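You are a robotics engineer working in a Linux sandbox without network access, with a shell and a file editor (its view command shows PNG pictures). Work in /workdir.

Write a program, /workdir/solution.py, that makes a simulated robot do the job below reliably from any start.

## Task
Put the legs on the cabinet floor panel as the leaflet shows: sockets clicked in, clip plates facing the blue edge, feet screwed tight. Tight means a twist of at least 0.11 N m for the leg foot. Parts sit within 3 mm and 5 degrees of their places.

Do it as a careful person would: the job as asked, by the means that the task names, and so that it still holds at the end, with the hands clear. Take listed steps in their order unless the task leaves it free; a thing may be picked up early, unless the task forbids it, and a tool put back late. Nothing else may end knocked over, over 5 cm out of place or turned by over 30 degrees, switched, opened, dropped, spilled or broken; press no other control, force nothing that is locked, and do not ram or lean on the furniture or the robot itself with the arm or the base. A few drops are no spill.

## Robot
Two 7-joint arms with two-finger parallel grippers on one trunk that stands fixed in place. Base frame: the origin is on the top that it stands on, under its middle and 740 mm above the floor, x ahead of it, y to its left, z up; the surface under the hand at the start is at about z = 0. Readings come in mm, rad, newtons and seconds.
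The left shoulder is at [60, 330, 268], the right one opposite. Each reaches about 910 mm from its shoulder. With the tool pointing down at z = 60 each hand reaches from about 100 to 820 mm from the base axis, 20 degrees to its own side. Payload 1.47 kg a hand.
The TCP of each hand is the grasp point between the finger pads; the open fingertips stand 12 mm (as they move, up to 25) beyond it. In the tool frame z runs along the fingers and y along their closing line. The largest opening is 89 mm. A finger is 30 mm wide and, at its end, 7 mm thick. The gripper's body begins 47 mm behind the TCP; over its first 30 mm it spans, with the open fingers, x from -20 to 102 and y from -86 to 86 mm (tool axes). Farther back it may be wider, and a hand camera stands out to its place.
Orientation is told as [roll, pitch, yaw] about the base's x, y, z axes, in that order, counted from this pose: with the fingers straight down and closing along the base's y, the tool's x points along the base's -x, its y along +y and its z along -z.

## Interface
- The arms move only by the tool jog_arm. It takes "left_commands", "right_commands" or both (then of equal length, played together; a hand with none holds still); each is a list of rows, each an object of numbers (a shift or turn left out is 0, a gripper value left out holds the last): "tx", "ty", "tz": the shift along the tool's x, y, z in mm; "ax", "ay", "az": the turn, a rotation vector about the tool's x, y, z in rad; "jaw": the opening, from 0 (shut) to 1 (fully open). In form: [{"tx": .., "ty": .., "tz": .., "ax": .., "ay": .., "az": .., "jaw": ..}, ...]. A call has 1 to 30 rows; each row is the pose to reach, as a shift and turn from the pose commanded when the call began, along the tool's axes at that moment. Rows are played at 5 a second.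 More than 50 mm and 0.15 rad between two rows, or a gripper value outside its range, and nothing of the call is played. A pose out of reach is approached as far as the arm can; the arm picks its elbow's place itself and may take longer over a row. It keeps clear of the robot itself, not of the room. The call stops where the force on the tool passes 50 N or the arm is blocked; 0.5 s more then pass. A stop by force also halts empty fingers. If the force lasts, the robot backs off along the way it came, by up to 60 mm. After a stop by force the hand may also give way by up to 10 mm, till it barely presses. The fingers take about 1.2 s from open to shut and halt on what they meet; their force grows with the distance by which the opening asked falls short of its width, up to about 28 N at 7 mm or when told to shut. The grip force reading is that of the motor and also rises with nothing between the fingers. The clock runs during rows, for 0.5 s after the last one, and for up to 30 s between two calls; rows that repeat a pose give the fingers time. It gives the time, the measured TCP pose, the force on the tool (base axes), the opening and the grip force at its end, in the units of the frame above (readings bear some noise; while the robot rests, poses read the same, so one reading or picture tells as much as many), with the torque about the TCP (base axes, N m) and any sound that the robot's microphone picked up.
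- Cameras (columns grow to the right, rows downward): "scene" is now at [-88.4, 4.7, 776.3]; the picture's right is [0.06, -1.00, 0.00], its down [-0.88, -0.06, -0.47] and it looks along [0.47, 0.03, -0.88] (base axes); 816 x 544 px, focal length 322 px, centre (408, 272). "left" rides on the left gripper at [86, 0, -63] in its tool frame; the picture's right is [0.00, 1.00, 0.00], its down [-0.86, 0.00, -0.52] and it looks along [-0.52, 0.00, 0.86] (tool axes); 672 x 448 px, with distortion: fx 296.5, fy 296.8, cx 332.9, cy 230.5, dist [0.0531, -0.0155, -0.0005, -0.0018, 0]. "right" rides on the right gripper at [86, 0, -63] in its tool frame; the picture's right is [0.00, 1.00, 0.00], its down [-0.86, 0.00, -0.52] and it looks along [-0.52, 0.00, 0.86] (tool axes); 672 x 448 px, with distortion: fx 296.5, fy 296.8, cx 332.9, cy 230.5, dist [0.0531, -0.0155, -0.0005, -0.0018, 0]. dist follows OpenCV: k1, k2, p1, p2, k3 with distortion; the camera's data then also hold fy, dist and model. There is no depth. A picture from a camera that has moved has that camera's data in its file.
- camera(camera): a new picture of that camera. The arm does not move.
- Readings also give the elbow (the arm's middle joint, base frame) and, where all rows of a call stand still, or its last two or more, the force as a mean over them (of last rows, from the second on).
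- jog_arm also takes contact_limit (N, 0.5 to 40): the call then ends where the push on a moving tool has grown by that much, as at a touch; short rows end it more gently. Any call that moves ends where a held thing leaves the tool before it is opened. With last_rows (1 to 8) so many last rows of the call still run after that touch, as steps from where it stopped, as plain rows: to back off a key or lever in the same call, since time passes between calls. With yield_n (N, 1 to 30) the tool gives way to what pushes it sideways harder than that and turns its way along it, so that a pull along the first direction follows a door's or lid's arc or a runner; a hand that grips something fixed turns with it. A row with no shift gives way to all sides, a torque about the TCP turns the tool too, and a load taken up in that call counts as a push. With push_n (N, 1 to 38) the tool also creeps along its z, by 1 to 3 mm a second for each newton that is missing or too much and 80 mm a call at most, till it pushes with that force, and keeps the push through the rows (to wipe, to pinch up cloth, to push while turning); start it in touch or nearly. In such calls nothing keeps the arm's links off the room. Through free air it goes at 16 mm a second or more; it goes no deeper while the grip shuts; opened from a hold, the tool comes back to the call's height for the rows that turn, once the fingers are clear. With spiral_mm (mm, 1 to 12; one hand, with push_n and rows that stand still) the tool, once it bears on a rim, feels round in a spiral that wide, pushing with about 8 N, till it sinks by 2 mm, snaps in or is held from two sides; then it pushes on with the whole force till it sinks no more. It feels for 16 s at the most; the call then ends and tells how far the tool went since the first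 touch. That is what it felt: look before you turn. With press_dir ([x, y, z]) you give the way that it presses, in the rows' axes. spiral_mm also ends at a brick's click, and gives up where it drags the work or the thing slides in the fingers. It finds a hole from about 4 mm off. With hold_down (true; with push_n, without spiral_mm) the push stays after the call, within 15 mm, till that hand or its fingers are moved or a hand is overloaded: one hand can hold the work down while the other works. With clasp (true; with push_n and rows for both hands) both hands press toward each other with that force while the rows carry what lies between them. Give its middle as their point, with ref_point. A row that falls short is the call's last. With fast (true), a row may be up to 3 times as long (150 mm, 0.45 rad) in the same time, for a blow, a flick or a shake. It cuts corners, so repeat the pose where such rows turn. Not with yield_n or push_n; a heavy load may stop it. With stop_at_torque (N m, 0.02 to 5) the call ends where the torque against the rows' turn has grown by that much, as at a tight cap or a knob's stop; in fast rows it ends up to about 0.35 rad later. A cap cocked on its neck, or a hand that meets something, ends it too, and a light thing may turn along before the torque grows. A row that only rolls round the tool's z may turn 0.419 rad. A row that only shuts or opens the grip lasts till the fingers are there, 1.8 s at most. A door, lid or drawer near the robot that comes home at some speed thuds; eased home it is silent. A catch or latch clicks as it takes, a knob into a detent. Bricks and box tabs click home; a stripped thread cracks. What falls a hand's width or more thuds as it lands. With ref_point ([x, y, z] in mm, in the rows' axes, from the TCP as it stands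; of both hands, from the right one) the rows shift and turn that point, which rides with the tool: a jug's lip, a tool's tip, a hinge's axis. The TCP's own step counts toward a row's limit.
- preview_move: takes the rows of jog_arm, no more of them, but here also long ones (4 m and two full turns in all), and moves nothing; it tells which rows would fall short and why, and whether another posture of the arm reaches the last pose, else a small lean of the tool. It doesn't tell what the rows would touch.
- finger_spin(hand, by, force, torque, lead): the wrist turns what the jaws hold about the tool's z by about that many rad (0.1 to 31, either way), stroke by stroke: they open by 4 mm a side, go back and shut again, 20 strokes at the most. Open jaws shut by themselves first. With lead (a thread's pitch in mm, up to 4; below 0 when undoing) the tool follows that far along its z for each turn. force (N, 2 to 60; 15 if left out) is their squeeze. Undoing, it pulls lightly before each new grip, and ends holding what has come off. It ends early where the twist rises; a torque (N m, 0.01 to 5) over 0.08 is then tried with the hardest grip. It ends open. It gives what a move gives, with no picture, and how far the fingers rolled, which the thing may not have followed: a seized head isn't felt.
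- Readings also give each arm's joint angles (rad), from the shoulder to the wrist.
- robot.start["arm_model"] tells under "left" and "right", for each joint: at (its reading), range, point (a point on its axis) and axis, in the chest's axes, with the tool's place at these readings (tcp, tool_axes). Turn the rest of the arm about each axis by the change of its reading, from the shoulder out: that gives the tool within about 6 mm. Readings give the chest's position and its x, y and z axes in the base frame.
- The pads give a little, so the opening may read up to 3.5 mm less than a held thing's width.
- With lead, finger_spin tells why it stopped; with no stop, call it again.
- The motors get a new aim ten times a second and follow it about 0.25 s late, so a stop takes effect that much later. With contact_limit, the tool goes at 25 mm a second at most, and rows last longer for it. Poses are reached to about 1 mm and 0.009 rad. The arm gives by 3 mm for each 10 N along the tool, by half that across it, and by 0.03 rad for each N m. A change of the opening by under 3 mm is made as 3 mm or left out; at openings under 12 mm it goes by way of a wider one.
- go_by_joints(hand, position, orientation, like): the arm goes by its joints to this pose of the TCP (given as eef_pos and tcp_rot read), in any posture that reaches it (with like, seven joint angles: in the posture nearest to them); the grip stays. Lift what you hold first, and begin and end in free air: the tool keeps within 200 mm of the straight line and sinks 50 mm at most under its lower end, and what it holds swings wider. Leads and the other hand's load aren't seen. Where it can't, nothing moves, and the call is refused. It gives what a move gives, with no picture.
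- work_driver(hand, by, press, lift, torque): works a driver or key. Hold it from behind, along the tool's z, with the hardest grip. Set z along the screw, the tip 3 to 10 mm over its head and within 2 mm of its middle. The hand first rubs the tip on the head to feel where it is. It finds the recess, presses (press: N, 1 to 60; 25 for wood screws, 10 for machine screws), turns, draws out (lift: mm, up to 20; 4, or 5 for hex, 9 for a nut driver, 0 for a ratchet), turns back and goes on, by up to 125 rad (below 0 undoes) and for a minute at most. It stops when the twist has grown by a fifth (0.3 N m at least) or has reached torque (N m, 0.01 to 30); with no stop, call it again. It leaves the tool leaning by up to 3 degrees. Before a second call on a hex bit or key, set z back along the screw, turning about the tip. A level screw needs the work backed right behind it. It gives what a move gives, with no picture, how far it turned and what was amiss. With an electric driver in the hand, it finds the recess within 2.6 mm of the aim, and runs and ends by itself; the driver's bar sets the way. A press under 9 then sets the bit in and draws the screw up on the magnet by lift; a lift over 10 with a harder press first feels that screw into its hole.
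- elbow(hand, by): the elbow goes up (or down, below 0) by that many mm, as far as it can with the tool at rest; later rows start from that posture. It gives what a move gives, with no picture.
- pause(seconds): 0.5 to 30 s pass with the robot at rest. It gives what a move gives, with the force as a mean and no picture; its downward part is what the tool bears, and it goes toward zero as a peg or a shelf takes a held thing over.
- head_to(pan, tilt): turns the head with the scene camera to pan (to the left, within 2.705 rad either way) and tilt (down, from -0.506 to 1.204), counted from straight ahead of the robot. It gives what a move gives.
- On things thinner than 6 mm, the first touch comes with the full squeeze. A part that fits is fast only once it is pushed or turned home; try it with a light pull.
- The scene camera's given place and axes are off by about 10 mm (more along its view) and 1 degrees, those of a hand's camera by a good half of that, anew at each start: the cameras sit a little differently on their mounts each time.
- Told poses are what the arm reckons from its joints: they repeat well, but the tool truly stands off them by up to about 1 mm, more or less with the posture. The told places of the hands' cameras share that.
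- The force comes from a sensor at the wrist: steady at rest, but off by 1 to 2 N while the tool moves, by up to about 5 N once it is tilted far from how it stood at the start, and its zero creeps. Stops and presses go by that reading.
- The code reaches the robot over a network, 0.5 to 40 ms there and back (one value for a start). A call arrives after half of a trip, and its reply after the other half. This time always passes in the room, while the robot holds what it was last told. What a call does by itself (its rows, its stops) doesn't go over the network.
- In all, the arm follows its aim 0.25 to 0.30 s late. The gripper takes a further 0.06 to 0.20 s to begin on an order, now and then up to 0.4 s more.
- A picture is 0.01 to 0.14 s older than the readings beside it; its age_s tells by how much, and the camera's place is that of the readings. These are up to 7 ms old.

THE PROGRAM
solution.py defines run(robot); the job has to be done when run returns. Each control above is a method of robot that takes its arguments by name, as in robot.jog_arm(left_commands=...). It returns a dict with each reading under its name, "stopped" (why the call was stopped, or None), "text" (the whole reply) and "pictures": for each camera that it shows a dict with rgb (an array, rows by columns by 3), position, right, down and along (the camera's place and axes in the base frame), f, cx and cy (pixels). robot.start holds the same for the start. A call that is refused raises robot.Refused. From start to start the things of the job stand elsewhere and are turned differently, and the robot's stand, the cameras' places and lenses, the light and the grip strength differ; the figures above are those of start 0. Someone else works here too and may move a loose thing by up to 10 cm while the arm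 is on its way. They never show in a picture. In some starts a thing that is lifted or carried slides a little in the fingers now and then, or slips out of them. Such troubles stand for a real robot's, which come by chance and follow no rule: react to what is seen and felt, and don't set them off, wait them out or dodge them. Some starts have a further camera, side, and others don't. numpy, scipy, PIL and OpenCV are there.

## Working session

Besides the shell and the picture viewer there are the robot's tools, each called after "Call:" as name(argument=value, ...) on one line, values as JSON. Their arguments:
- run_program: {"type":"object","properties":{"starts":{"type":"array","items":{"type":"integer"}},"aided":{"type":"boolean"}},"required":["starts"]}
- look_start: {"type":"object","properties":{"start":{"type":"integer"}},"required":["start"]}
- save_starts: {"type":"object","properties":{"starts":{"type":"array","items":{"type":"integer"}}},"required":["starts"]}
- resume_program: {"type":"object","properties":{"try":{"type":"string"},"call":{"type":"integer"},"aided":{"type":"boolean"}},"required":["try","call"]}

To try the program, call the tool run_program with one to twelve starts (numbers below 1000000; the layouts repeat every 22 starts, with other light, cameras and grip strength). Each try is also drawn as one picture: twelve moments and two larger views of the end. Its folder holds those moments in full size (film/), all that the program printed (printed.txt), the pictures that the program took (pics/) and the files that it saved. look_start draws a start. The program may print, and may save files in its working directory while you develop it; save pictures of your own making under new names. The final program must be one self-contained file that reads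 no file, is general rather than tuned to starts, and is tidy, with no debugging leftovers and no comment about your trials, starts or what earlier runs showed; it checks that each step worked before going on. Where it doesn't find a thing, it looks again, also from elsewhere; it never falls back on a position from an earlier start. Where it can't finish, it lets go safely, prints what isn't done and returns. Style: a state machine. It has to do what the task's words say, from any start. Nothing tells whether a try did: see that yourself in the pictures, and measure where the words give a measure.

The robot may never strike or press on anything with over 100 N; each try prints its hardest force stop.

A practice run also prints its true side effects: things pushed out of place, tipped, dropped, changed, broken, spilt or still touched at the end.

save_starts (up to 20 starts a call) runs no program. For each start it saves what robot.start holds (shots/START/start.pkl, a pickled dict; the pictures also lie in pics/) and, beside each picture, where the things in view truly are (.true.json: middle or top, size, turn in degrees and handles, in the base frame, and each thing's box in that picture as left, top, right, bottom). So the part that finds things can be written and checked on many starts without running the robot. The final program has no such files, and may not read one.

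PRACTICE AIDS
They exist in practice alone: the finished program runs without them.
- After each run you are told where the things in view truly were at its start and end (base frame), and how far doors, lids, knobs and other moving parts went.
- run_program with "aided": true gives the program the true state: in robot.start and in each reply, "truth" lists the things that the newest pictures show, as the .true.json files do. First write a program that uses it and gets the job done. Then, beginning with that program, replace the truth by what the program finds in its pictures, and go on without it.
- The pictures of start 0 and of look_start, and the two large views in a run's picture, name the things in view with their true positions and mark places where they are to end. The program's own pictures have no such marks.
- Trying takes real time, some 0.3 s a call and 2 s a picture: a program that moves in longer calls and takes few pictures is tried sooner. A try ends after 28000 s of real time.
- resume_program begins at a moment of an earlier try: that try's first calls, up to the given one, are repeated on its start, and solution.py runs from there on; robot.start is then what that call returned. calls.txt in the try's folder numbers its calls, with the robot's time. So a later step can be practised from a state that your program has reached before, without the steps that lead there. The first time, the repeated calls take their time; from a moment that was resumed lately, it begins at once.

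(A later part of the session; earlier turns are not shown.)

View /workdir/view/a.png

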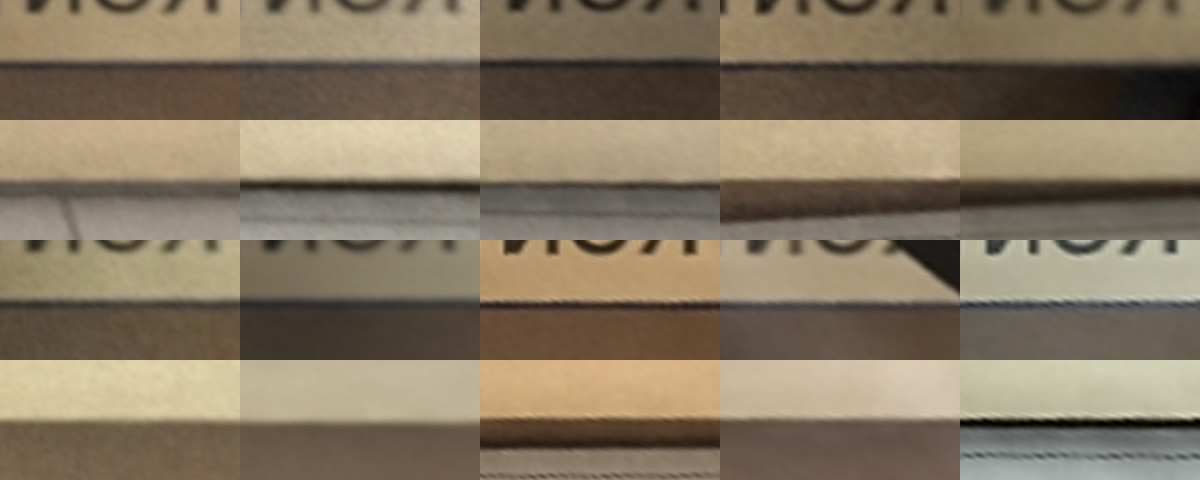

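```bash
cd /workdir; ls; ls src dev runs view | head -150; wc -l src/*.py dev/*.py
```

```text
dev
pics
runs
shots
solution.py
src
start0
view
dev:
base.py
cal.pkl
cal0.npy
cam.py
data.py
kin.py
maps.py
mont.py
sheet.py
sv.py
t1.py
t2.py
t3.py
t4.py
t5.py
t6.py
truth.py

runs:
002_start1
004_start0
005_start0
006_start0
007_start0
008_start0
009_start0
010_start0
011_start0
012_start0
013_start0
014_start0
015_start0
016_start1
016_start11
016_start13
016_start3
017_start44
017_start46
017_start48
017_start49
017_start50
017_start51
017_start52
017_start53
017_start54
018_start56
018_start58
018_start59
018_start60
018_start61
018_start62
018_start63
018_start64
018_start65

src:
a_head.py
b_things.py
c_view.py
d_panel.py

view:
a.png
b.png
maps.png
sheet0.png
sheet1.png
sheet2.png
sheet3.png
sheet4.png
  105 src/a_head.py
   50 src/b_things.py
  123 src/c_view.py
  106 src/d_panel.py
   38 dev/base.py
   52 dev/cam.py
   15 dev/data.py
   62 dev/kin.py
   32 dev/maps.py
   13 dev/mont.py
   12 dev/sheet.py
   12 dev/sv.py
    7 dev/t1.py
   47 dev/t2.py
   80 dev/t3.py
   10 dev/t4.py
   12 dev/t5.py
   35 dev/t6.py
    2 dev/truth.py
  813 total
```

```bash
cd /workdir; cat src/a_head.py src/b_things.py
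```

```text
"""Fit the levelling legs to the cabinet floor panel.

The hand cameras find the panel, calibrate themselves on it and find the loose parts. A state
machine then takes the parts in the leaflet's order (sockets, legs, clips, feet): it looks at a
part closely, picks it, measures how it lies in the fingers, sets it in by feel and checks the
result. Lengths are in mm, angles in rad, poses are 4 x 4 matrices in the base frame.
"""
from dataclasses import dataclass, field

import cv2
import numpy as np
from scipy.ndimage import map_coordinates
from scipy.optimize import least_squares
from scipy.spatial.transform import Rotation

# ------------------------------------------------------------------------------------ geometry

HANDS = ("left", "right")
UP = np.array([0.0, 0.0, 1.0])
TOOL_DOWN = np.diag([-1.0, 1.0, -1.0])
QUARTER = np.pi / 2
DEG = np.pi / 180


def rot_y(angle):
    c, s = np.cos(angle), np.sin(angle)
    return np.array([[c, 0, s], [0, 1.0, 0], [-s, 0, c]])


def rot_z(angle):
    c, s = np.cos(angle), np.sin(angle)
    return np.array([[c, -s, 0], [s, c, 0], [0, 0, 1.0]])


def turn(vector):
    return cv2.Rodrigues(np.asarray(vector, float))[0]


def turn_vector(axes):
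    return Rotation.from_matrix(axes).as_rotvec()


def frame(place=(0, 0, 0), axes=np.eye(3)):
    pose = np.eye(4)
    pose[:3, :3], pose[:3, 3] = axes, place
    return pose


def inverse(pose):
    return frame(-pose[:3, :3].T @ pose[:3, 3], pose[:3, :3].T)


def apply(pose, points):
    return np.asarray(points, float) @ pose[:3, :3].T + pose[:3, 3]


def shifted(pose, offset):
    return frame(pose[:3, 3] + offset, pose[:3, :3])


def heading(vector):
    return np.arctan2(vector[1], vector[0])


def yaw_of(pose):
    return heading(pose[:3, 0])


def tilt_of(pose):
    return np.arccos(np.clip(pose[2, 2], -1, 1))


def wrap(angle, period=2 * np.pi):
    return (angle + period / 2) % period - period / 2


def unit(vector):
    return vector / np.maximum(np.linalg.norm(vector, axis=-1, keepdims=True), 1e-9)


def flat_distance(a, b):
    return np.hypot(a[0] - b[0], a[1] - b[1])


def circle(radius, height, count=40):
    angles = np.linspace(0, 2 * np.pi, count, endpoint=False)
    return np.stack([radius * np.cos(angles), radius * np.sin(angles), np.full(count, height)], 1)


def rings(*profile):
    """Corners of a convex solid of revolution, given as (radius, height) pairs."""
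    return np.vstack([circle(radius, height) for radius, height in profile])


def block(xs, ys, zs):
    return np.array([[x, y, z] for x in xs for y in ys for z in zs], float)


def ring_sectors(inner, outer, height, span, count):
    """Convex pieces of a C-shaped ring whose gap faces -x."""
    angles = np.linspace(-span, span, count + 1)
    return [np.array([[r * np.cos(a), r * np.sin(a), z] for a in pair for r in (inner, outer) for z in (0, height)])
            for pair in zip(angles, angles[1:])]


# ---------------------------------------------------------------------------------- the things

PANEL_HALF = np.array([140.0, 200.0])
PANEL_TOP = 19.0
HOLE_RADIUS = 17.5
# Panel frame: x runs from the blue edge to the back. The two front holes come first.
HOLES = np.array([[-85.0, 140.0], [-85.0, -140.0], [85.0, 140.0], [85.0, -140.0]])


@dataclass
class Kind:
    """A sort of part. Its frame has the origin in the middle of its underside."""
    name: str
    count: int
    pieces: list      # convex pieces of its shape
    layers: list      # (radius, height) of discs that lie inside it
    dark: bool
    radius: float
    height: float


SOCKET = Kind("socket", 4, [rings((17.2, 0), (17.2, 10.5)), rings((29, 10.5), (29, 15.5)), rings((23, 15.5), (23, 35))],
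              [(27, 13), (21, 34)], True, 29, 35)
LEG = Kind("leg", 4, [block((-12.5, 12.5), (-12.5, 12.5), (0, 18)), rings((19, 18), (19, 78), (15, 82)),
                      rings((14, 82), (14, 105))], [(11, 4), (17, 20), (17, 76), (12, 103)], True, 19, 105)
CLIP = Kind("clip", 2, ring_sectors(20, 24, 20, 135 * DEG, 12) + [block((23, 31), (-6, 6), (0, 20)),
                                                                block((31, 35), (-25, 25), (0, 20))],
            [(24, 18)], False, 30, 20)
FOOT = Kind("foot", 4, [rings((20, 0), (20, 26)), rings((26.6, 26), (26.6, 38))], [(24, 38)], False, 27, 38)
KINDS = (SOCKET, LEG, CLIP, FOOT)


def finger_reach(opening):
    """How far the fingertips stand beyond the TCP."""
    return np.sqrt(55.0 ** 2 - (opening / 2 - 8.9) ** 2) - 30.0


def finger_pieces(opening):
    """Convex pieces of the fingers and their links, in the tool frame."""
    pad, tip = opening / 2, finger_reach(opening)
    elbow_y, elbow_z = 56 + 0.35 * opening, tip - 73 - 0.08 * opening
    pieces = []
    for side in (1, -1):
        pieces.append(block((-15, 15), (side * pad, side * (pad + 7)), (tip - 10, tip)))
        pieces.append(block((-16, 16), (side * pad, side * (pad + 15)), (tip - 45, tip - 9)))
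        pieces.append(np.vstack([block((-17, 17), (side * pad, side * (pad + 19)), (tip - 40,)),
                                 block((-17, 17), (side * max(pad - 16, 0), side * elbow_y), (elbow_z,))]))
    return pieces
```

```bash
cd /workdir; cat src/c_view.py src/d_panel.py
```

```text
# ------------------------------------------------------------------------------------ pictures

@dataclass
class Eye:
    """What has been learnt about one hand camera."""
    mount: np.ndarray = field(default_factory=lambda: np.zeros(6))   # shift and turn from the told place
    gain: np.ndarray = field(default_factory=lambda: np.full(3, 1 / 150))   # brings the panel to PANEL_COLOUR


PANEL_COLOUR = np.array([1.17, 1.04, 0.82])


def ramp(values, low, high):
    return np.clip((values - low) / (high - low), 0, 1)


def sample(image, pixels, outside=0.0):
    return map_coordinates(image, [pixels[..., 1], pixels[..., 0]], order=1, cval=outside)


def paint(mask, pixels, value=1):
    """Fill the convex hull of the pixels."""
    hull = cv2.convexHull(np.round(np.clip(pixels, -4000, 4000) * 16).astype(np.int32))
    cv2.fillConvexPoly(mask, hull, value, shift=4)


class View:
    """A picture of a hand camera with its geometry and its colour classes."""

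    def __init__(self, picture, eye, tool, opening):
        self.rgb, self.eye, self.tool, self.opening = picture["rgb"], eye, tool, opening
        u, _, v = np.linalg.svd(np.array([picture["right"], picture["down"], picture["along"]]).T)
        self.told = frame(picture["position"], u @ v)
        self.focal = np.array([picture["f"], picture.get("fy", picture["f"])])
        self.middle = np.array([picture["cx"], picture["cy"]])
        self.lens = picture.get("dist", (0, 0, 0, 0, 0))
        self.refresh()

    def aim(self, mount):
        pose = self.told @ frame(mount[:3], turn(mount[3:6]))
        self.centre, self.axes = pose[:3, 3], pose[:3, :3]
        return self

    def refresh(self):
        """Take over the eye's present calibration."""
        self.aim(self.eye.mount)
        image = cv2.GaussianBlur(self.rgb.astype(np.float32), (0, 0), 0.6) * self.eye.gain.astype(np.float32)
        self.bright = image.mean(2)
        self.warm = image[..., 0] - image[..., 2]
        self.pale = image[..., 2] - 2 * self.warm
        self.wood = ramp(cv2.GaussianBlur(self.warm, (0, 0), 0.8) / (self.bright + 0.08), 0.11, 0.23)
        weight = cv2.blur(self.wood, (61, 61)) + 0.03
        tone = self.bright * weight / (cv2.blur(self.wood * np.minimum(self.bright, 0.7), (61, 61)) + 0.03 * 0.55)
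        self.light = (1 - self.wood) * ramp(tone, 0.5, 0.75)
        self.dark = 1 - self.wood - self.light
        self.fingers = self.cover([apply(self.tool, piece) for piece in finger_pieces(self.opening)], 4)

    def distort(self, plane):
        k1, k2, p1, p2, k3 = self.lens
        x, y = plane[..., 0], plane[..., 1]
        rr = np.minimum(x * x + y * y, 2.6)
        scale = 1 + rr * (k1 + rr * (k2 + rr * k3))
        return np.stack([x * scale + 2 * p1 * x * y + p2 * (rr + 2 * x * x),
                         y * scale + p1 * (rr + 2 * y * y) + 2 * p2 * x * y], -1)

    def project(self, points):
        local = (points - self.centre) @ self.axes
        return self.distort(local[..., :2] / np.maximum(local[..., 2:], 1)) * self.focal + self.middle

    def on_level(self, pixels, height):
        """Where the rays of these pixels meet a level plane."""
        bent = (pixels - self.middle) / self.focal
        plane = bent.copy()
        for _ in range(5):
            plane += bent - self.distort(plane)
        rays = np.concatenate([plane, np.ones_like(plane[..., :1])], -1) @ self.axes.T
        return self.centre + rays * (height - self.centre[2]) / np.minimum(rays[..., 2:], -1e-3)

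    def cover(self, pieces, margin=0):
        """Mask of the pixels that these convex pieces cover."""
        mask = np.zeros(self.bright.shape, np.uint8)
        for piece in pieces:
            ahead = piece[(piece - self.centre) @ self.axes[:, 2] > 15]
            if len(ahead) > 2:
                paint(mask, self.project(ahead))
        return cv2.dilate(mask, np.ones((2 * margin + 1,) * 2, np.uint8)) if margin else mask

    def shows(self, pixels, hidden=None):
        """Which of the pixels lie in the picture and are not hidden."""
        rows, columns = self.bright.shape
        u, v = np.round(pixels[..., 0]).astype(int), np.round(pixels[..., 1]).astype(int)
        inside = (u >= 4) & (u < columns - 4) & (v >= 4) & (v < rows - 4)
        hidden = self.fingers if hidden is None else hidden
        return inside & (hidden[np.clip(v, 0, rows - 1), np.clip(u, 0, columns - 1)] == 0)

    def find_edges(self, image, pixels, normals, reach):
        """For each pixel, the offset along its normal at which the image rises most, and that rise."""
        steps = np.arange(-reach - 1, reach + 1.01, 0.5)
        along = np.stack([-normals[:, 1], normals[:, 0]], 1)[:, None]
        line = pixels[:, None] + normals[:, None] * steps[:, None]
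        profile = sum(sample(image, line + along * k) for k in (-1, 0, 1)) / 3
        rise, steps = profile[:, 4:] - profile[:, :-4], steps[2:-2]
        peak = (rise * (1 - 0.4 * (steps / reach) ** 2)).argmax(1)
        top = rise[np.arange(len(peak)), peak]
        weight = np.clip(rise - 0.7 * top[:, None], 0, None) * (np.abs(steps - steps[peak, None]) < 2.1)
        offsets = (weight * steps).sum(1) / np.maximum(weight.sum(1), 1e-9)
        return offsets, np.where((peak > 0) & (peak < len(steps) - 1), top, 0.0)


class Grid:
    """A square patch of the table top, cut into cells."""

    def __init__(self, middle, half, cell):
        steps = np.arange(-half, half + cell / 2, cell)
        self.cell = cell
        self.points = np.stack(np.meshgrid(middle[0] + steps, middle[1] + steps, [0.0], indexing="ij"), -1)[:, :, 0]

    def read(self, view, image, height, hidden=None):
        """The image as it lies on a level plane, and where it is seen."""
        pixels = view.project(self.points + UP * height).astype(np.float32)
        return cv2.remap(image, pixels, None, cv2.INTER_LINEAR), view.shows(pixels, hidden).astype(np.float32)


# ----------------------------------------------------------------------------------- the panel

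def search_panel(views):
    """Rough pose of the bright wooden rectangle in these views, and how well it stands out."""
    grid = Grid((350, 0), 500, 5)
    total, seen = 0, 1e-3
    for view in views:
        table = np.median(view.bright[view.wood > 0.5]) if (view.wood > 0.5).any() else 1.0
        value, shown = grid.read(view, view.wood * ramp(view.bright / min(table, 0.62), 1.0, 1.5), PANEL_TOP)
        total, seen = total + value * shown, seen + shown
    shade = ((total - 0.45 * seen) / np.maximum(seen, 1)).astype(np.float32)
    offsets = Grid((0, 0), 290, 5).points
    best = (-1.0, None)
    for yaw in np.arange(-90, 90, 2) * DEG:
        beyond = (np.abs(offsets @ rot_z(yaw))[..., :2] - PANEL_HALF).max(-1)
        inside, around = beyond < 0, (beyond > 0) & (beyond < 40)
        score = cv2.filter2D(shade, -1, inside / inside.sum() - around / around.sum(), borderType=cv2.BORDER_CONSTANT)
        cell = np.unravel_index(score.argmax(), score.shape)
        if score[cell] > best[0]:
            best = (score[cell], frame(grid.points[cell], rot_z(yaw)))
    return best[1], best[0]


def panel_outline():
    """Points on the holes' rims and the panel's edges, their normals into the wood, and which are edges."""
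    points = [circle(HOLE_RADIUS, PANEL_TOP, 32) + (*hole, 0) for hole in HOLES]
    normals = [circle(1, 0, 32)] * 4
    long_side = np.linspace(-190, 190, 36)
    short_side = np.r_[np.linspace(-132, -36, 12), np.linspace(36, 132, 12)]
    for sign in (-1, 1):
        points += [block([sign * PANEL_HALF[0]], long_side, [PANEL_TOP]), block(short_side, [sign * PANEL_HALF[1]], [PANEL_TOP])]
        normals += [np.tile([-sign, 0, 0], (36, 1)), np.tile([0, -sign, 0], (24, 1))]
    points = np.vstack(points)
    return points, np.vstack(normals), np.arange(len(points)) >= 4 * 32


PANEL_POINTS, PANEL_NORMALS, PANEL_EDGE = panel_outline()


def match_panel(view, panel, reach, hidden=None):
    """Indices of the outline points that the view shows, the pixels found for them, and their normals."""
    points, inward = apply(panel, PANEL_POINTS), PANEL_NORMALS @ panel[:3, :3].T
    pixels = view.project(points)
    along = unit(view.project(points + np.cross(UP, inward)) - pixels)
    normals = np.stack([-along[:, 1], along[:, 0]], 1)
    normals *= np.sign(((view.project(points + inward) - pixels) * normals).sum(1))[:, None]
    side_face_seen = PANEL_EDGE & (((view.centre - points) * inward).sum(1) < -10)
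    use = np.flatnonzero(view.shows(pixels, hidden) & ~side_face_seen & (np.linalg.norm(points - view.centre, axis=1) < 640))
    offsets, rise = view.find_edges(view.bright, pixels[use], normals[use], reach)
    good = rise > 0.04
    return use[good], (pixels[use] + normals[use] * offsets[:, None])[good], normals[use][good]


def calibrate(views, panel):
    """Fit the panel's pose and the cameras' mounts to the panel's outline.

    Gives the panel's pose and the share of the outline points found that agree with the fit."""
    eyes = list({id(view.eye): view.eye for view in views}.values())
    slots = [3 + 6 * [id(eye) for eye in eyes].index(id(view.eye)) for view in views]
    values = np.concatenate([panel[:2, 3], [yaw_of(panel)]] + [eye.mount for eye in eyes])
    spread = np.tile([6, 6, 6, 0.012, 0.012, 0.012], len(eyes))

    def pose_of(v):
        return frame((v[0], v[1], 0), rot_z(v[2]))

    def misses(v, matches):
        points = apply(pose_of(v), PANEL_POINTS)
        return np.concatenate([((view.aim(v[slot:slot + 6]).project(points[use]) - found) * normals).sum(1)
                               for view, slot, (use, found, normals) in zip(views, slots, matches)] + [v[3:] / spread])

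    for reach in (16, 10, 5, 3, 2.5):
        matches = [match_panel(view.aim(values[slot:slot + 6]), pose_of(values), reach) for view, slot in zip(views, slots)]
        fit = least_squares(misses, values, args=(matches,), loss="cauchy", f_scale=reach / 6, x_scale="jac", max_nfev=10)
        values = fit.x
    for index, eye in enumerate(eyes):
        eye.mount = values[3 + 6 * index:9 + 6 * index]
    panel = pose_of(values)
    spots = apply(panel, block(np.linspace(-100, 100, 12), np.linspace(-100, 100, 12), [PANEL_TOP]))
    for eye in eyes:
        colours = []
        for view in (view for view in views if view.eye is eye):
            pixels = view.aim(eye.mount).project(spots)
            u, v = np.round(pixels[view.shows(pixels)]).astype(int).T
            colours.append(view.rgb[v, u])
        if len(np.vstack(colours)) > 30:
            eye.gain = PANEL_COLOUR / np.vstack(colours).mean(0)
    for view in views:
        view.refresh()
    return panel, np.mean(np.abs(fit.fun) < 1)


def face_blue_edge(views, panel):
    """The panel's pose, turned if need be so that its blue edge lies at -x."""
    warmth = {}
    for sign in (-1, 1):
        strip = apply(panel, block(sign * (PANEL_HALF[0] + np.arange(0, 4.1, 0.5)), np.linspace(-170, 170, 60), [PANEL_TOP]))
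        values = []
        for view in views:
            pixels = view.project(strip).reshape(-1, 60, 2)
            shown = view.shows(pixels).all(0)
            if shown.sum() > 10:
                values.append(np.median(sample(view.warm, pixels[:, shown]), 1).min())
        warmth[sign] = min(values, default=np.inf)
    return panel if warmth[-1] <= warmth[1] else panel @ frame(axes=rot_z(np.pi))
```

```bash
cd /workdir; cat dev/kin.py dev/base.py dev/data.py dev/sv.py dev/t5.py dev/mont.py; cat solution.py | tail -80
```

```text
SH={'left':np.array([60.,330,268]),'right':np.array([60.,-330,268])}
SG={'left':np.array([-1.,1,-1,1,-1,1,-1]),'right':np.ones(7)}
LO=np.array([-3.054,-2.024,-3.054,-.052,-3.054,-1.658,-3.054]); HI=np.array([3.054,2.059,3.054,3.159,3.054,3.106,3.054])
UA=np.array([52.5,0,293]); FA=np.array([-77.5,0,342.5]); WR=np.array([-76,0,246.8]); T0=np.diag([-1.,-1,1])
def Rz(a): c,s=np.cos(a),np.sin(a); return np.array([[c,-s,0],[s,c,0],[0,0,1.]])
def Ry(a): c,s=np.cos(a),np.sin(a); return np.array([[c,0,s],[0,1.,0],[-s,0,c]])
def wrap(a): return (a+np.pi)%(2*np.pi)-np.pi
def fk(h,q):
    q=np.array(q)*SG[h]; R3=Rz(q[0])@Ry(q[1])@Rz(q[2]); R4=R3@Ry(q[3]); R6=R4@Rz(q[4])@Ry(q[5])
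    E=SH[h]+R3@UA; W=E+R4@FA
    return W+R6@WR,R6@Rz(q[6])@T0,E,W
def ik(h,p,R,deltas=(0,)):
    out=[]; d=(R@T0).T@(np.array(p)-SH[h]); base=np.pi-np.arctan2(d[1],d[0])
    for dl in deltas:
        q7=wrap(base+dl); R6=R@T0@Rz(-q7); v=R6.T@(np.array(p)-SH[h])-WR
        c=(v@v-UA@UA-FA@FA)/2/np.linalg.norm(UA)/np.linalg.norm(FA)
        if abs(c)>1: continue
        q4=np.arctan2(UA[0],UA[2])-np.arctan2(FA[0],FA[2])+np.arccos(c); w=Ry(-q4)@UA+FA
        k=w[2]/np.hypot(v[0],v[2])
        if abs(k)>1: continue
        for sg in(1,-1):
            q6=wrap(-np.arctan2(v[0],v[2])+sg*np.arccos(k)); u=Ry(q6)@v
            q5=wrap(np.arctan2(0,w[0])-np.arctan2(u[1],u[0])); R3=R6@Ry(-q6)@Rz(-q5)@Ry(-q4)
            for s2 in(1,-1):
                q2=s2*np.arccos(np.clip(R3[2,2],-1,1)); q1=np.arctan2(s2*R3[1,2],s2*R3[0,2]); q3=np.arctan2(s2*R3[2,1],-s2*R3[2,0])
                q=np.array([q1,q2,q3,q4,q5,q6,q7])
                if (q>LO).all() and (q<HI).all(): out.append(q*SG[h])
    return out
def best(h,p,R):
    c=ik(h,p,R,np.radians(np.arange(-180,180,5)))
    return min(c,key=lambda q:q[2]**2+q[4]**2) if c else None
def gj(g,h,p,R,q=None):
    if q is None: q=best(h,p,R)
    e=Rot.from_matrix(R@R0).as_euler('xyz')
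    g.st=g.r.go_by_joints(hand=h,position=[float(v) for v in p],orientation=[float(v) for v in e],like=[float(v) for v in q]); g.show(h,'gj')
def extra(g):
    print('   EXTRA',{k:v for k,v in g.st.items() if not any(k.endswith(e) for e in('_eef_pos','_tcp_rot','_contact_force','_ft_torque','_opening','_grasp_force','angles','_elbow')) and k not in('text','pictures','truth','t','chest position','chest axes','head pan, tilt') and 'allow a turn' not in k})
def rows(g,h,rs,**kw):
    g.st=g.r.jog_arm(**{h+'_commands':rs},**kw); g.show(h,'rows'+str(kw))
def Y(d): return rpy(0,0,np.radians(d))
def flip(h,p,R):
    c=[q for q in ik(h,p,R,np.radians(np.arange(-180,180,5))) if q[5]<0 and q[3]<3.1]
    return min(c,key=lambda q:q[2]**2+(q[4]-np.pi)**2) if c else None
def tryg(g,h,p,R,q):
    try:
        t=g.st['t']; gj(g,h,p,R,q); print('   took',round(g.st['t']-t,1)); return True
    except g.r.Refused as e: print('REFUSED',np.round(p),np.round(q,2),e); return False
def tq(g,h,q):
    p,R,_,_=fk(h,q); return tryg(g,h,p,R,q)
def pv(g,h,p,R,jaw=None):
    r=g.r.preview_move(**{h+'_commands':g.rows(h,p,R,jaw,step=20)}); print('   PREVIEW',np.round(p),r['text'][:400].replace('\n',' | '))
def lean(out,deg,yw):
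    """tool leaning so that its body tips toward the heading `out` (deg); yw: tool yaw"""
    a=np.radians(out); return Rot.from_rotvec(np.radians(deg)*np.array([-np.sin(a),np.cos(a),0])).as_matrix()@Y(yw)
def tr(g,name,c):
    r=g.r.camera(camera='scene')
    print('   TRUTH',[(t['name'],t['centre'],t['yaw'],t['tilt']) for t in r['truth'] if name in t['name'] and np.hypot(*(np.array(t['centre'][:2])-c))<40])
def down(g,h,d,step=2,**kw):
    n=int(d/step); g.st=g.r.jog_arm(**{h+'_commands':[{'tz':step*k} for k in range(1,n+1)]},**kw)
    return g.st
def brief(g,h,tag):
    s=g.st; print('##',tag,'t',s['t'],s[h+'_eef_pos'],s[h+'_tcp_rot'],'F',s[h+'_contact_force'],'T',s[h+'_ft_torque'],'op',s[h+'_opening'],'mean',s.get(h+'_mean force'),'stop',bool(s['stopped']),s.get('heard'))
import numpy as np, cv2, pickle, math, time
from scipy.spatial.transform import Rotation as Rot
R0=np.diag([-1.,1,-1])
def rpy(r,p,y): return Rot.from_euler('xyz',[r,p,y]).as_matrix()@R0
class H:
    def __init__(s,robot):
        s.r=robot; s.st=robot.start; s.n=0
    def pose(s,h): return np.array(s.st[h+'_eef_pos']), rpy(*s.st[h+'_tcp_rot'])
    def rows(s,h,p,R,jaw=None,step=45,astep=.14):
        p0,Rr=s.pose(h)
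        d=Rr.T@(np.array(p,float)-p0); w=Rot.from_matrix(Rr.T@R).as_rotvec()
        n=int(max(1,np.ceil(np.linalg.norm(d)/step),np.ceil(np.linalg.norm(w)/astep)))
        out=[]
        for k in range(1,n+1):
            f=k/n
            r=dict(zip(('tx','ty','tz','ax','ay','az'),map(float,np.r_[d*f,w*f])))
            if jaw is not None: r['jaw']=jaw
            out.append(r)
        return out
    def show(s,h,tag=''):
        st=s.st
        print(tag,'t',st['t'],h,st[h+'_eef_pos'],st[h+'_tcp_rot'],'F',st[h+'_contact_force'],'T',st[h+'_ft_torque'],'op',st[h+'_opening'],st[h+'_grasp_force'],'q',st[h+'_joint angles'],'stop',st['stopped'])
    def move(s,h,p,R,jaw=None,step=45,hold=0,**kw):
        rows=s.rows(h,p,R,jaw,step); rows+=[rows[-1]]*hold
        s.st=s.r.jog_arm(**{h+'_commands':rows[:30]},**kw); s.show(h,'move'); return s.st
    def jaw(s,h,j,n=1):
        s.st=s.r.jog_arm(**{h+'_commands':[{'jaw':j}]*n}); s.show(h,'jaw')
    def cam(s,h,tag=''):
        r=s.r.camera(camera=h); s.n+=1
        d={k:v for k,v in r.items() if k not in('pictures',)}; d['pic']=r['pictures'][h]; d['hand']=h; d['tag']=tag
        pickle.dump(d,open(f'v{s.n:03d}_{h}_{tag}.pkl','wb'))
        return r['pictures'][h]
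    def go(s,h,p,R,jaw=None,**kw):
        while True:
            rows=s.rows(h,p,R,jaw)
            s.st=s.r.jog_arm(**{h+'_commands':(rows+[rows[-1]]*2)[:30]},**kw)
            if len(rows)<=30: break
        s.show(h,'go')
import glob,pickle,json,cv2,numpy as np
KIND={'cabinet leg':'leg','leg socket':'socket','leg foot':'foot','toe kick clip':'clip','leaflet':'leaflet'}
def loadpic(f):
    p=json.load(open(f[:-4]+'.json')); p['rgb']=cv2.imread(f)[:,:,::-1].copy(); return p
def survey_runs(): return sorted(glob.glob('/workdir/runs/01[678]_start*'),key=lambda d:int(d.split('start')[-1])%22)
def load(d,tags=None):
    log=pickle.load(open(d+'/log.pkl','rb'))
    fs=[f for f in sorted(glob.glob(d+'/pics/*.png')) if '/000_' not in f]
    assert len(fs)==len(log),(d,len(fs),len(log))
    tr={}
    for f,l in zip(fs,log):
        l['file']=f
        if tags is None or l['tag'] in tags: l['pic']=loadpic(f)
        for t in l['truth'] or []: tr[t['name'],tuple(t['centre'])]=dict(t,kind=KIND[t['name']])
    return [l for l in log if 'pic' in l],list(tr.values())
import sys,glob,types,time,numpy as np,cv2,pickle
sys.path.insert(0,'/workdir/dev')
import data
np.set_printoptions(suppress=True,linewidth=200,precision=2)
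S=types.ModuleType('S'); sys.modules['S']=S
exec(compile(''.join(open(f).read() for f in sorted(glob.glob('/workdir/src/*.py'))),'solution.py','exec'),S.__dict__)
def tool(st,h): return S.frame(st[h+'_eef_pos'],S.Rotation.from_euler('xyz',st[h+'_tcp_rot']).as_matrix()@S.TOOL_DOWN)
def views(L,eyes):
    out=[]
    for l in L:
        h=l['hand']; v=S.View(l['pic'],eyes[h],tool(l['st'],h),l['st'][h+'_opening']); v.tag=l['tag']; v.hand=h; v.file=l['file']; out.append(v)
    return out
from sv import *
res={}
for d in data.survey_runs():
    L,T=data.load(d); eyes={h:S.Eye() for h in S.HANDS}; V=views(L,eyes)
    t=time.time(); P,sc=S.search_panel([v for v in V if v.tag in('top0','top-35')]); t1=time.time()
    Pa,ok=S.calibrate([v for v in V if v.tag in('top0','top-35','top35')],P); ma=[eyes[h].mount.copy() for h in S.HANDS]
    Pb,ok2=S.calibrate(V,Pa); t2=time.time()
    Pf=S.face_blue_edge(V,Pb)
    lf=[t for t in T if t['kind']=='leaflet'][0]
    print(d[-2:],f'{sc:.2f} {ok:.2f} {ok2:.2f}',P[:2,3],Pa[:2,3],Pb[:2,3],f'{S.yaw_of(Pf)/S.DEG:.2f} leaf',S.apply(S.inverse(Pf),lf['centre'])[:2].round(),round(lf['yaw']+90-S.yaw_of(Pf)/S.DEG),[np.r_[eyes[h].mount[:3],eyes[h].mount[3:]/S.DEG].round(1) for h in S.HANDS],f'{t1-t:.1f} {t2-t1:.1f}')
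    res[d]=dict(panel=Pf,eyes={h:(e.mount,e.gain) for h,e in eyes.items()})
pickle.dump(res,open('/workdir/dev/cal.pkl','wb'))
import sys,cv2,numpy as np
# mont.py out cols scale rot files...
out,cols,sc,rot=sys.argv[1],int(sys.argv[2]),float(sys.argv[3]),int(sys.argv[4])
ims=[]
for f in sys.argv[5:]:
    im=cv2.imread(f)
    if rot: im=im[::-1,::-1].copy()
    im=cv2.resize(im,None,fx=sc,fy=sc,interpolation=cv2.INTER_CUBIC if sc>1 else cv2.INTER_AREA)
    if ims and im.shape!=ims[0].shape: im=cv2.resize(im,ims[0].shape[1::-1])
    cv2.putText(im,f.split('/')[-1][:-4],(5,18),0,.6,(0,0,255),2)
    ims.append(im)
while len(ims)%cols: ims.append(np.zeros_like(ims[0]))
cv2.imwrite(out,np.vstack([np.hstack(ims[i:i+cols]) for i in range(0,len(ims),cols)]))
        q7=wrap(base+dl); R6=R@T0@Rz(-q7); v=R6.T@(np.array(p)-SH[h])-WR
        c=(v@v-UA@UA-FA@FA)/2/np.linalg.norm(UA)/np.linalg.norm(FA)
        if abs(c)>1: continue
        q4=np.arctan2(UA[0],UA[2])-np.arctan2(FA[0],FA[2])+np.arccos(c); w=Ry(-q4)@UA+FA
        k=w[2]/np.hypot(v[0],v[2])
        if abs(k)>1: continue
        for sg in(1,-1):
            q6=wrap(-np.arctan2(v[0],v[2])+sg*np.arccos(k)); u=Ry(q6)@v
            q5=wrap(np.arctan2(0,w[0])-np.arctan2(u[1],u[0])); R3=R6@Ry(-q6)@Rz(-q5)@Ry(-q4)
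            for s2 in(1,-1):
                q2=s2*np.arccos(np.clip(R3[2,2],-1,1)); q1=np.arctan2(s2*R3[1,2],s2*R3[0,2]); q3=np.arctan2(s2*R3[2,1],-s2*R3[2,0])
                q=np.array([q1,q2,q3,q4,q5,q6,q7])
                if (q>LO).all() and (q<HI).all(): out.append(q*SG[h])
    return out
def best(h,p,R):
    c=ik(h,p,R,np.radians(np.arange(-180,180,5)))
    return min(c,key=lambda q:q[2]**2+q[4]**2) if c else None
def gj(g,h,p,R,q=None):
    if q is None: q=best(h,p,R)
    e=Rot.from_matrix(R@R0).as_euler('xyz')
    g.st=g.r.go_by_joints(hand=h,position=[float(v) for v in p],orientation=[float(v) for v in e],like=[float(v) for v in q]); g.show(h,'gj')
def extra(g):
    print('   EXTRA',{k:v for k,v in g.st.items() if not any(k.endswith(e) for e in('_eef_pos','_tcp_rot','_contact_force','_ft_torque','_opening','_grasp_force','angles','_elbow')) and k not in('text','pictures','truth','t','chest position','chest axes','head pan, tilt') and 'allow a turn' not in k})
def rows(g,h,rs,**kw):
    g.st=g.r.jog_arm(**{h+'_commands':rs},**kw); g.show(h,'rows'+str(kw))
def Y(d): return rpy(0,0,np.radians(d))
def flip(h,p,R):
    c=[q for q in ik(h,p,R,np.radians(np.arange(-180,180,5))) if q[5]<0 and q[3]<3.1]
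    return min(c,key=lambda q:q[2]**2+(q[4]-np.pi)**2) if c else None
def tryg(g,h,p,R,q):
    try:
        t=g.st['t']; gj(g,h,p,R,q); print('   took',round(g.st['t']-t,1)); return True
    except g.r.Refused as e: print('REFUSED',np.round(p),np.round(q,2),e); return False
def tq(g,h,q):
    p,R,_,_=fk(h,q); return tryg(g,h,p,R,q)
def pv(g,h,p,R,jaw=None):
    r=g.r.preview_move(**{h+'_commands':g.rows(h,p,R,jaw,step=20)}); print('   PREVIEW',np.round(p),r['text'][:400].replace('\n',' | '))
def lean(out,deg,yw):
    """tool leaning so that its body tips toward the heading `out` (deg); yw: tool yaw"""
    a=np.radians(out); return Rot.from_rotvec(np.radians(deg)*np.array([-np.sin(a),np.cos(a),0])).as_matrix()@Y(yw)
def tr(g,name,c):
    r=g.r.camera(camera='scene')
    print('   TRUTH',[(t['name'],t['centre'],t['yaw'],t['tilt']) for t in r['truth'] if name in t['name'] and np.hypot(*(np.array(t['centre'][:2])-c))<40])
def down(g,h,d,step=2,**kw):
    n=int(d/step); g.st=g.r.jog_arm(**{h+'_commands':[{'tz':step*k} for k in range(1,n+1)]},**kw)
    return g.st
def brief(g,h,tag):
    s=g.st; print('##',tag,'t',s['t'],s[h+'_eef_pos'],s[h+'_tcp_rot'],'F',s[h+'_contact_force'],'T',s[h+'_ft_torque'],'op',s[h+'_opening'],'mean',s.get(h+'_mean force'),'stop',bool(s['stopped']),s.get('heard'))
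def run(robot):
    g=H(robot); g.show=lambda *a:None; log=[]
    def shot(h,tag):
        r=robot.camera(camera=h); log.append(dict(hand=h,tag=tag,st={k:v for k,v in g.st.items() if k not in('pictures','text','truth','arm_model')},truth=r.get('truth')))
    def at(h,p,R,tag):
        q=best(h,p,R)
        if q is None: print('no ik',tag); return
        if abs(q[2])>.6: print('swivel',tag,q); return
        try: gj(g,h,p,R,q)
        except robot.Refused as e: print('refused',h,tag,e); return
        if tag: shot(h,tag)
    def polar(h,hd,r,z):
        s=1 if h=='left' else -1; a=np.radians(hd*s); return [60+r*np.cos(a),330*s+r*np.sin(a),z],hd*s
    for h in ('left','right'):
        p,R=g.pose(h); g.go(h,[p[0],p[1],max(p[2],350)],R)
        p,a=polar(h,30,270,350); at(h,p,Y(a+180),'')
    leaf=[t for t in robot.start['truth'] if t['name']=='leaflet']
    for h in ('left','right'):
        for hd in (35,0,-35):
            p,a=polar(h,hd,330,400); at(h,p,lean(a,-28,a+180),f'top{hd}')
        for yw in (-100,0,100):
            p,a=polar(h,-10,340,350); at(h,p,Y(a+180+yw),f'vert{yw}')
        if leaf:
            c=np.array(leaf[0]['centre'][:2]); ya=leaf[0]['yaw']+90; u=np.array([np.cos(np.radians(ya)),np.sin(np.radians(ya))]); c=c-241*u
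            s=1 if h=='left' else -1; v=np.array([-u[1],u[0]])
            for k,(du,dv,z,yw) in enumerate(((-20,0,250,0),(0,-60*s,190,90*s),(0,60*s,190,-90*s),(-40,0,220,180))):
                p=np.r_[c+du*u+dv*v,z]
                if np.hypot(*(p[:2]-SH[h][:2]))<230: continue
                at(h,p,Y(ya+yw),f'cal{k}')
            at(h,np.r_[c,330],Y(ya+180),'')
        p,a=polar(h,30,270,350); at(h,p,Y(a+180),'park')
    pickle.dump(log,open('log.pkl','wb'))
```

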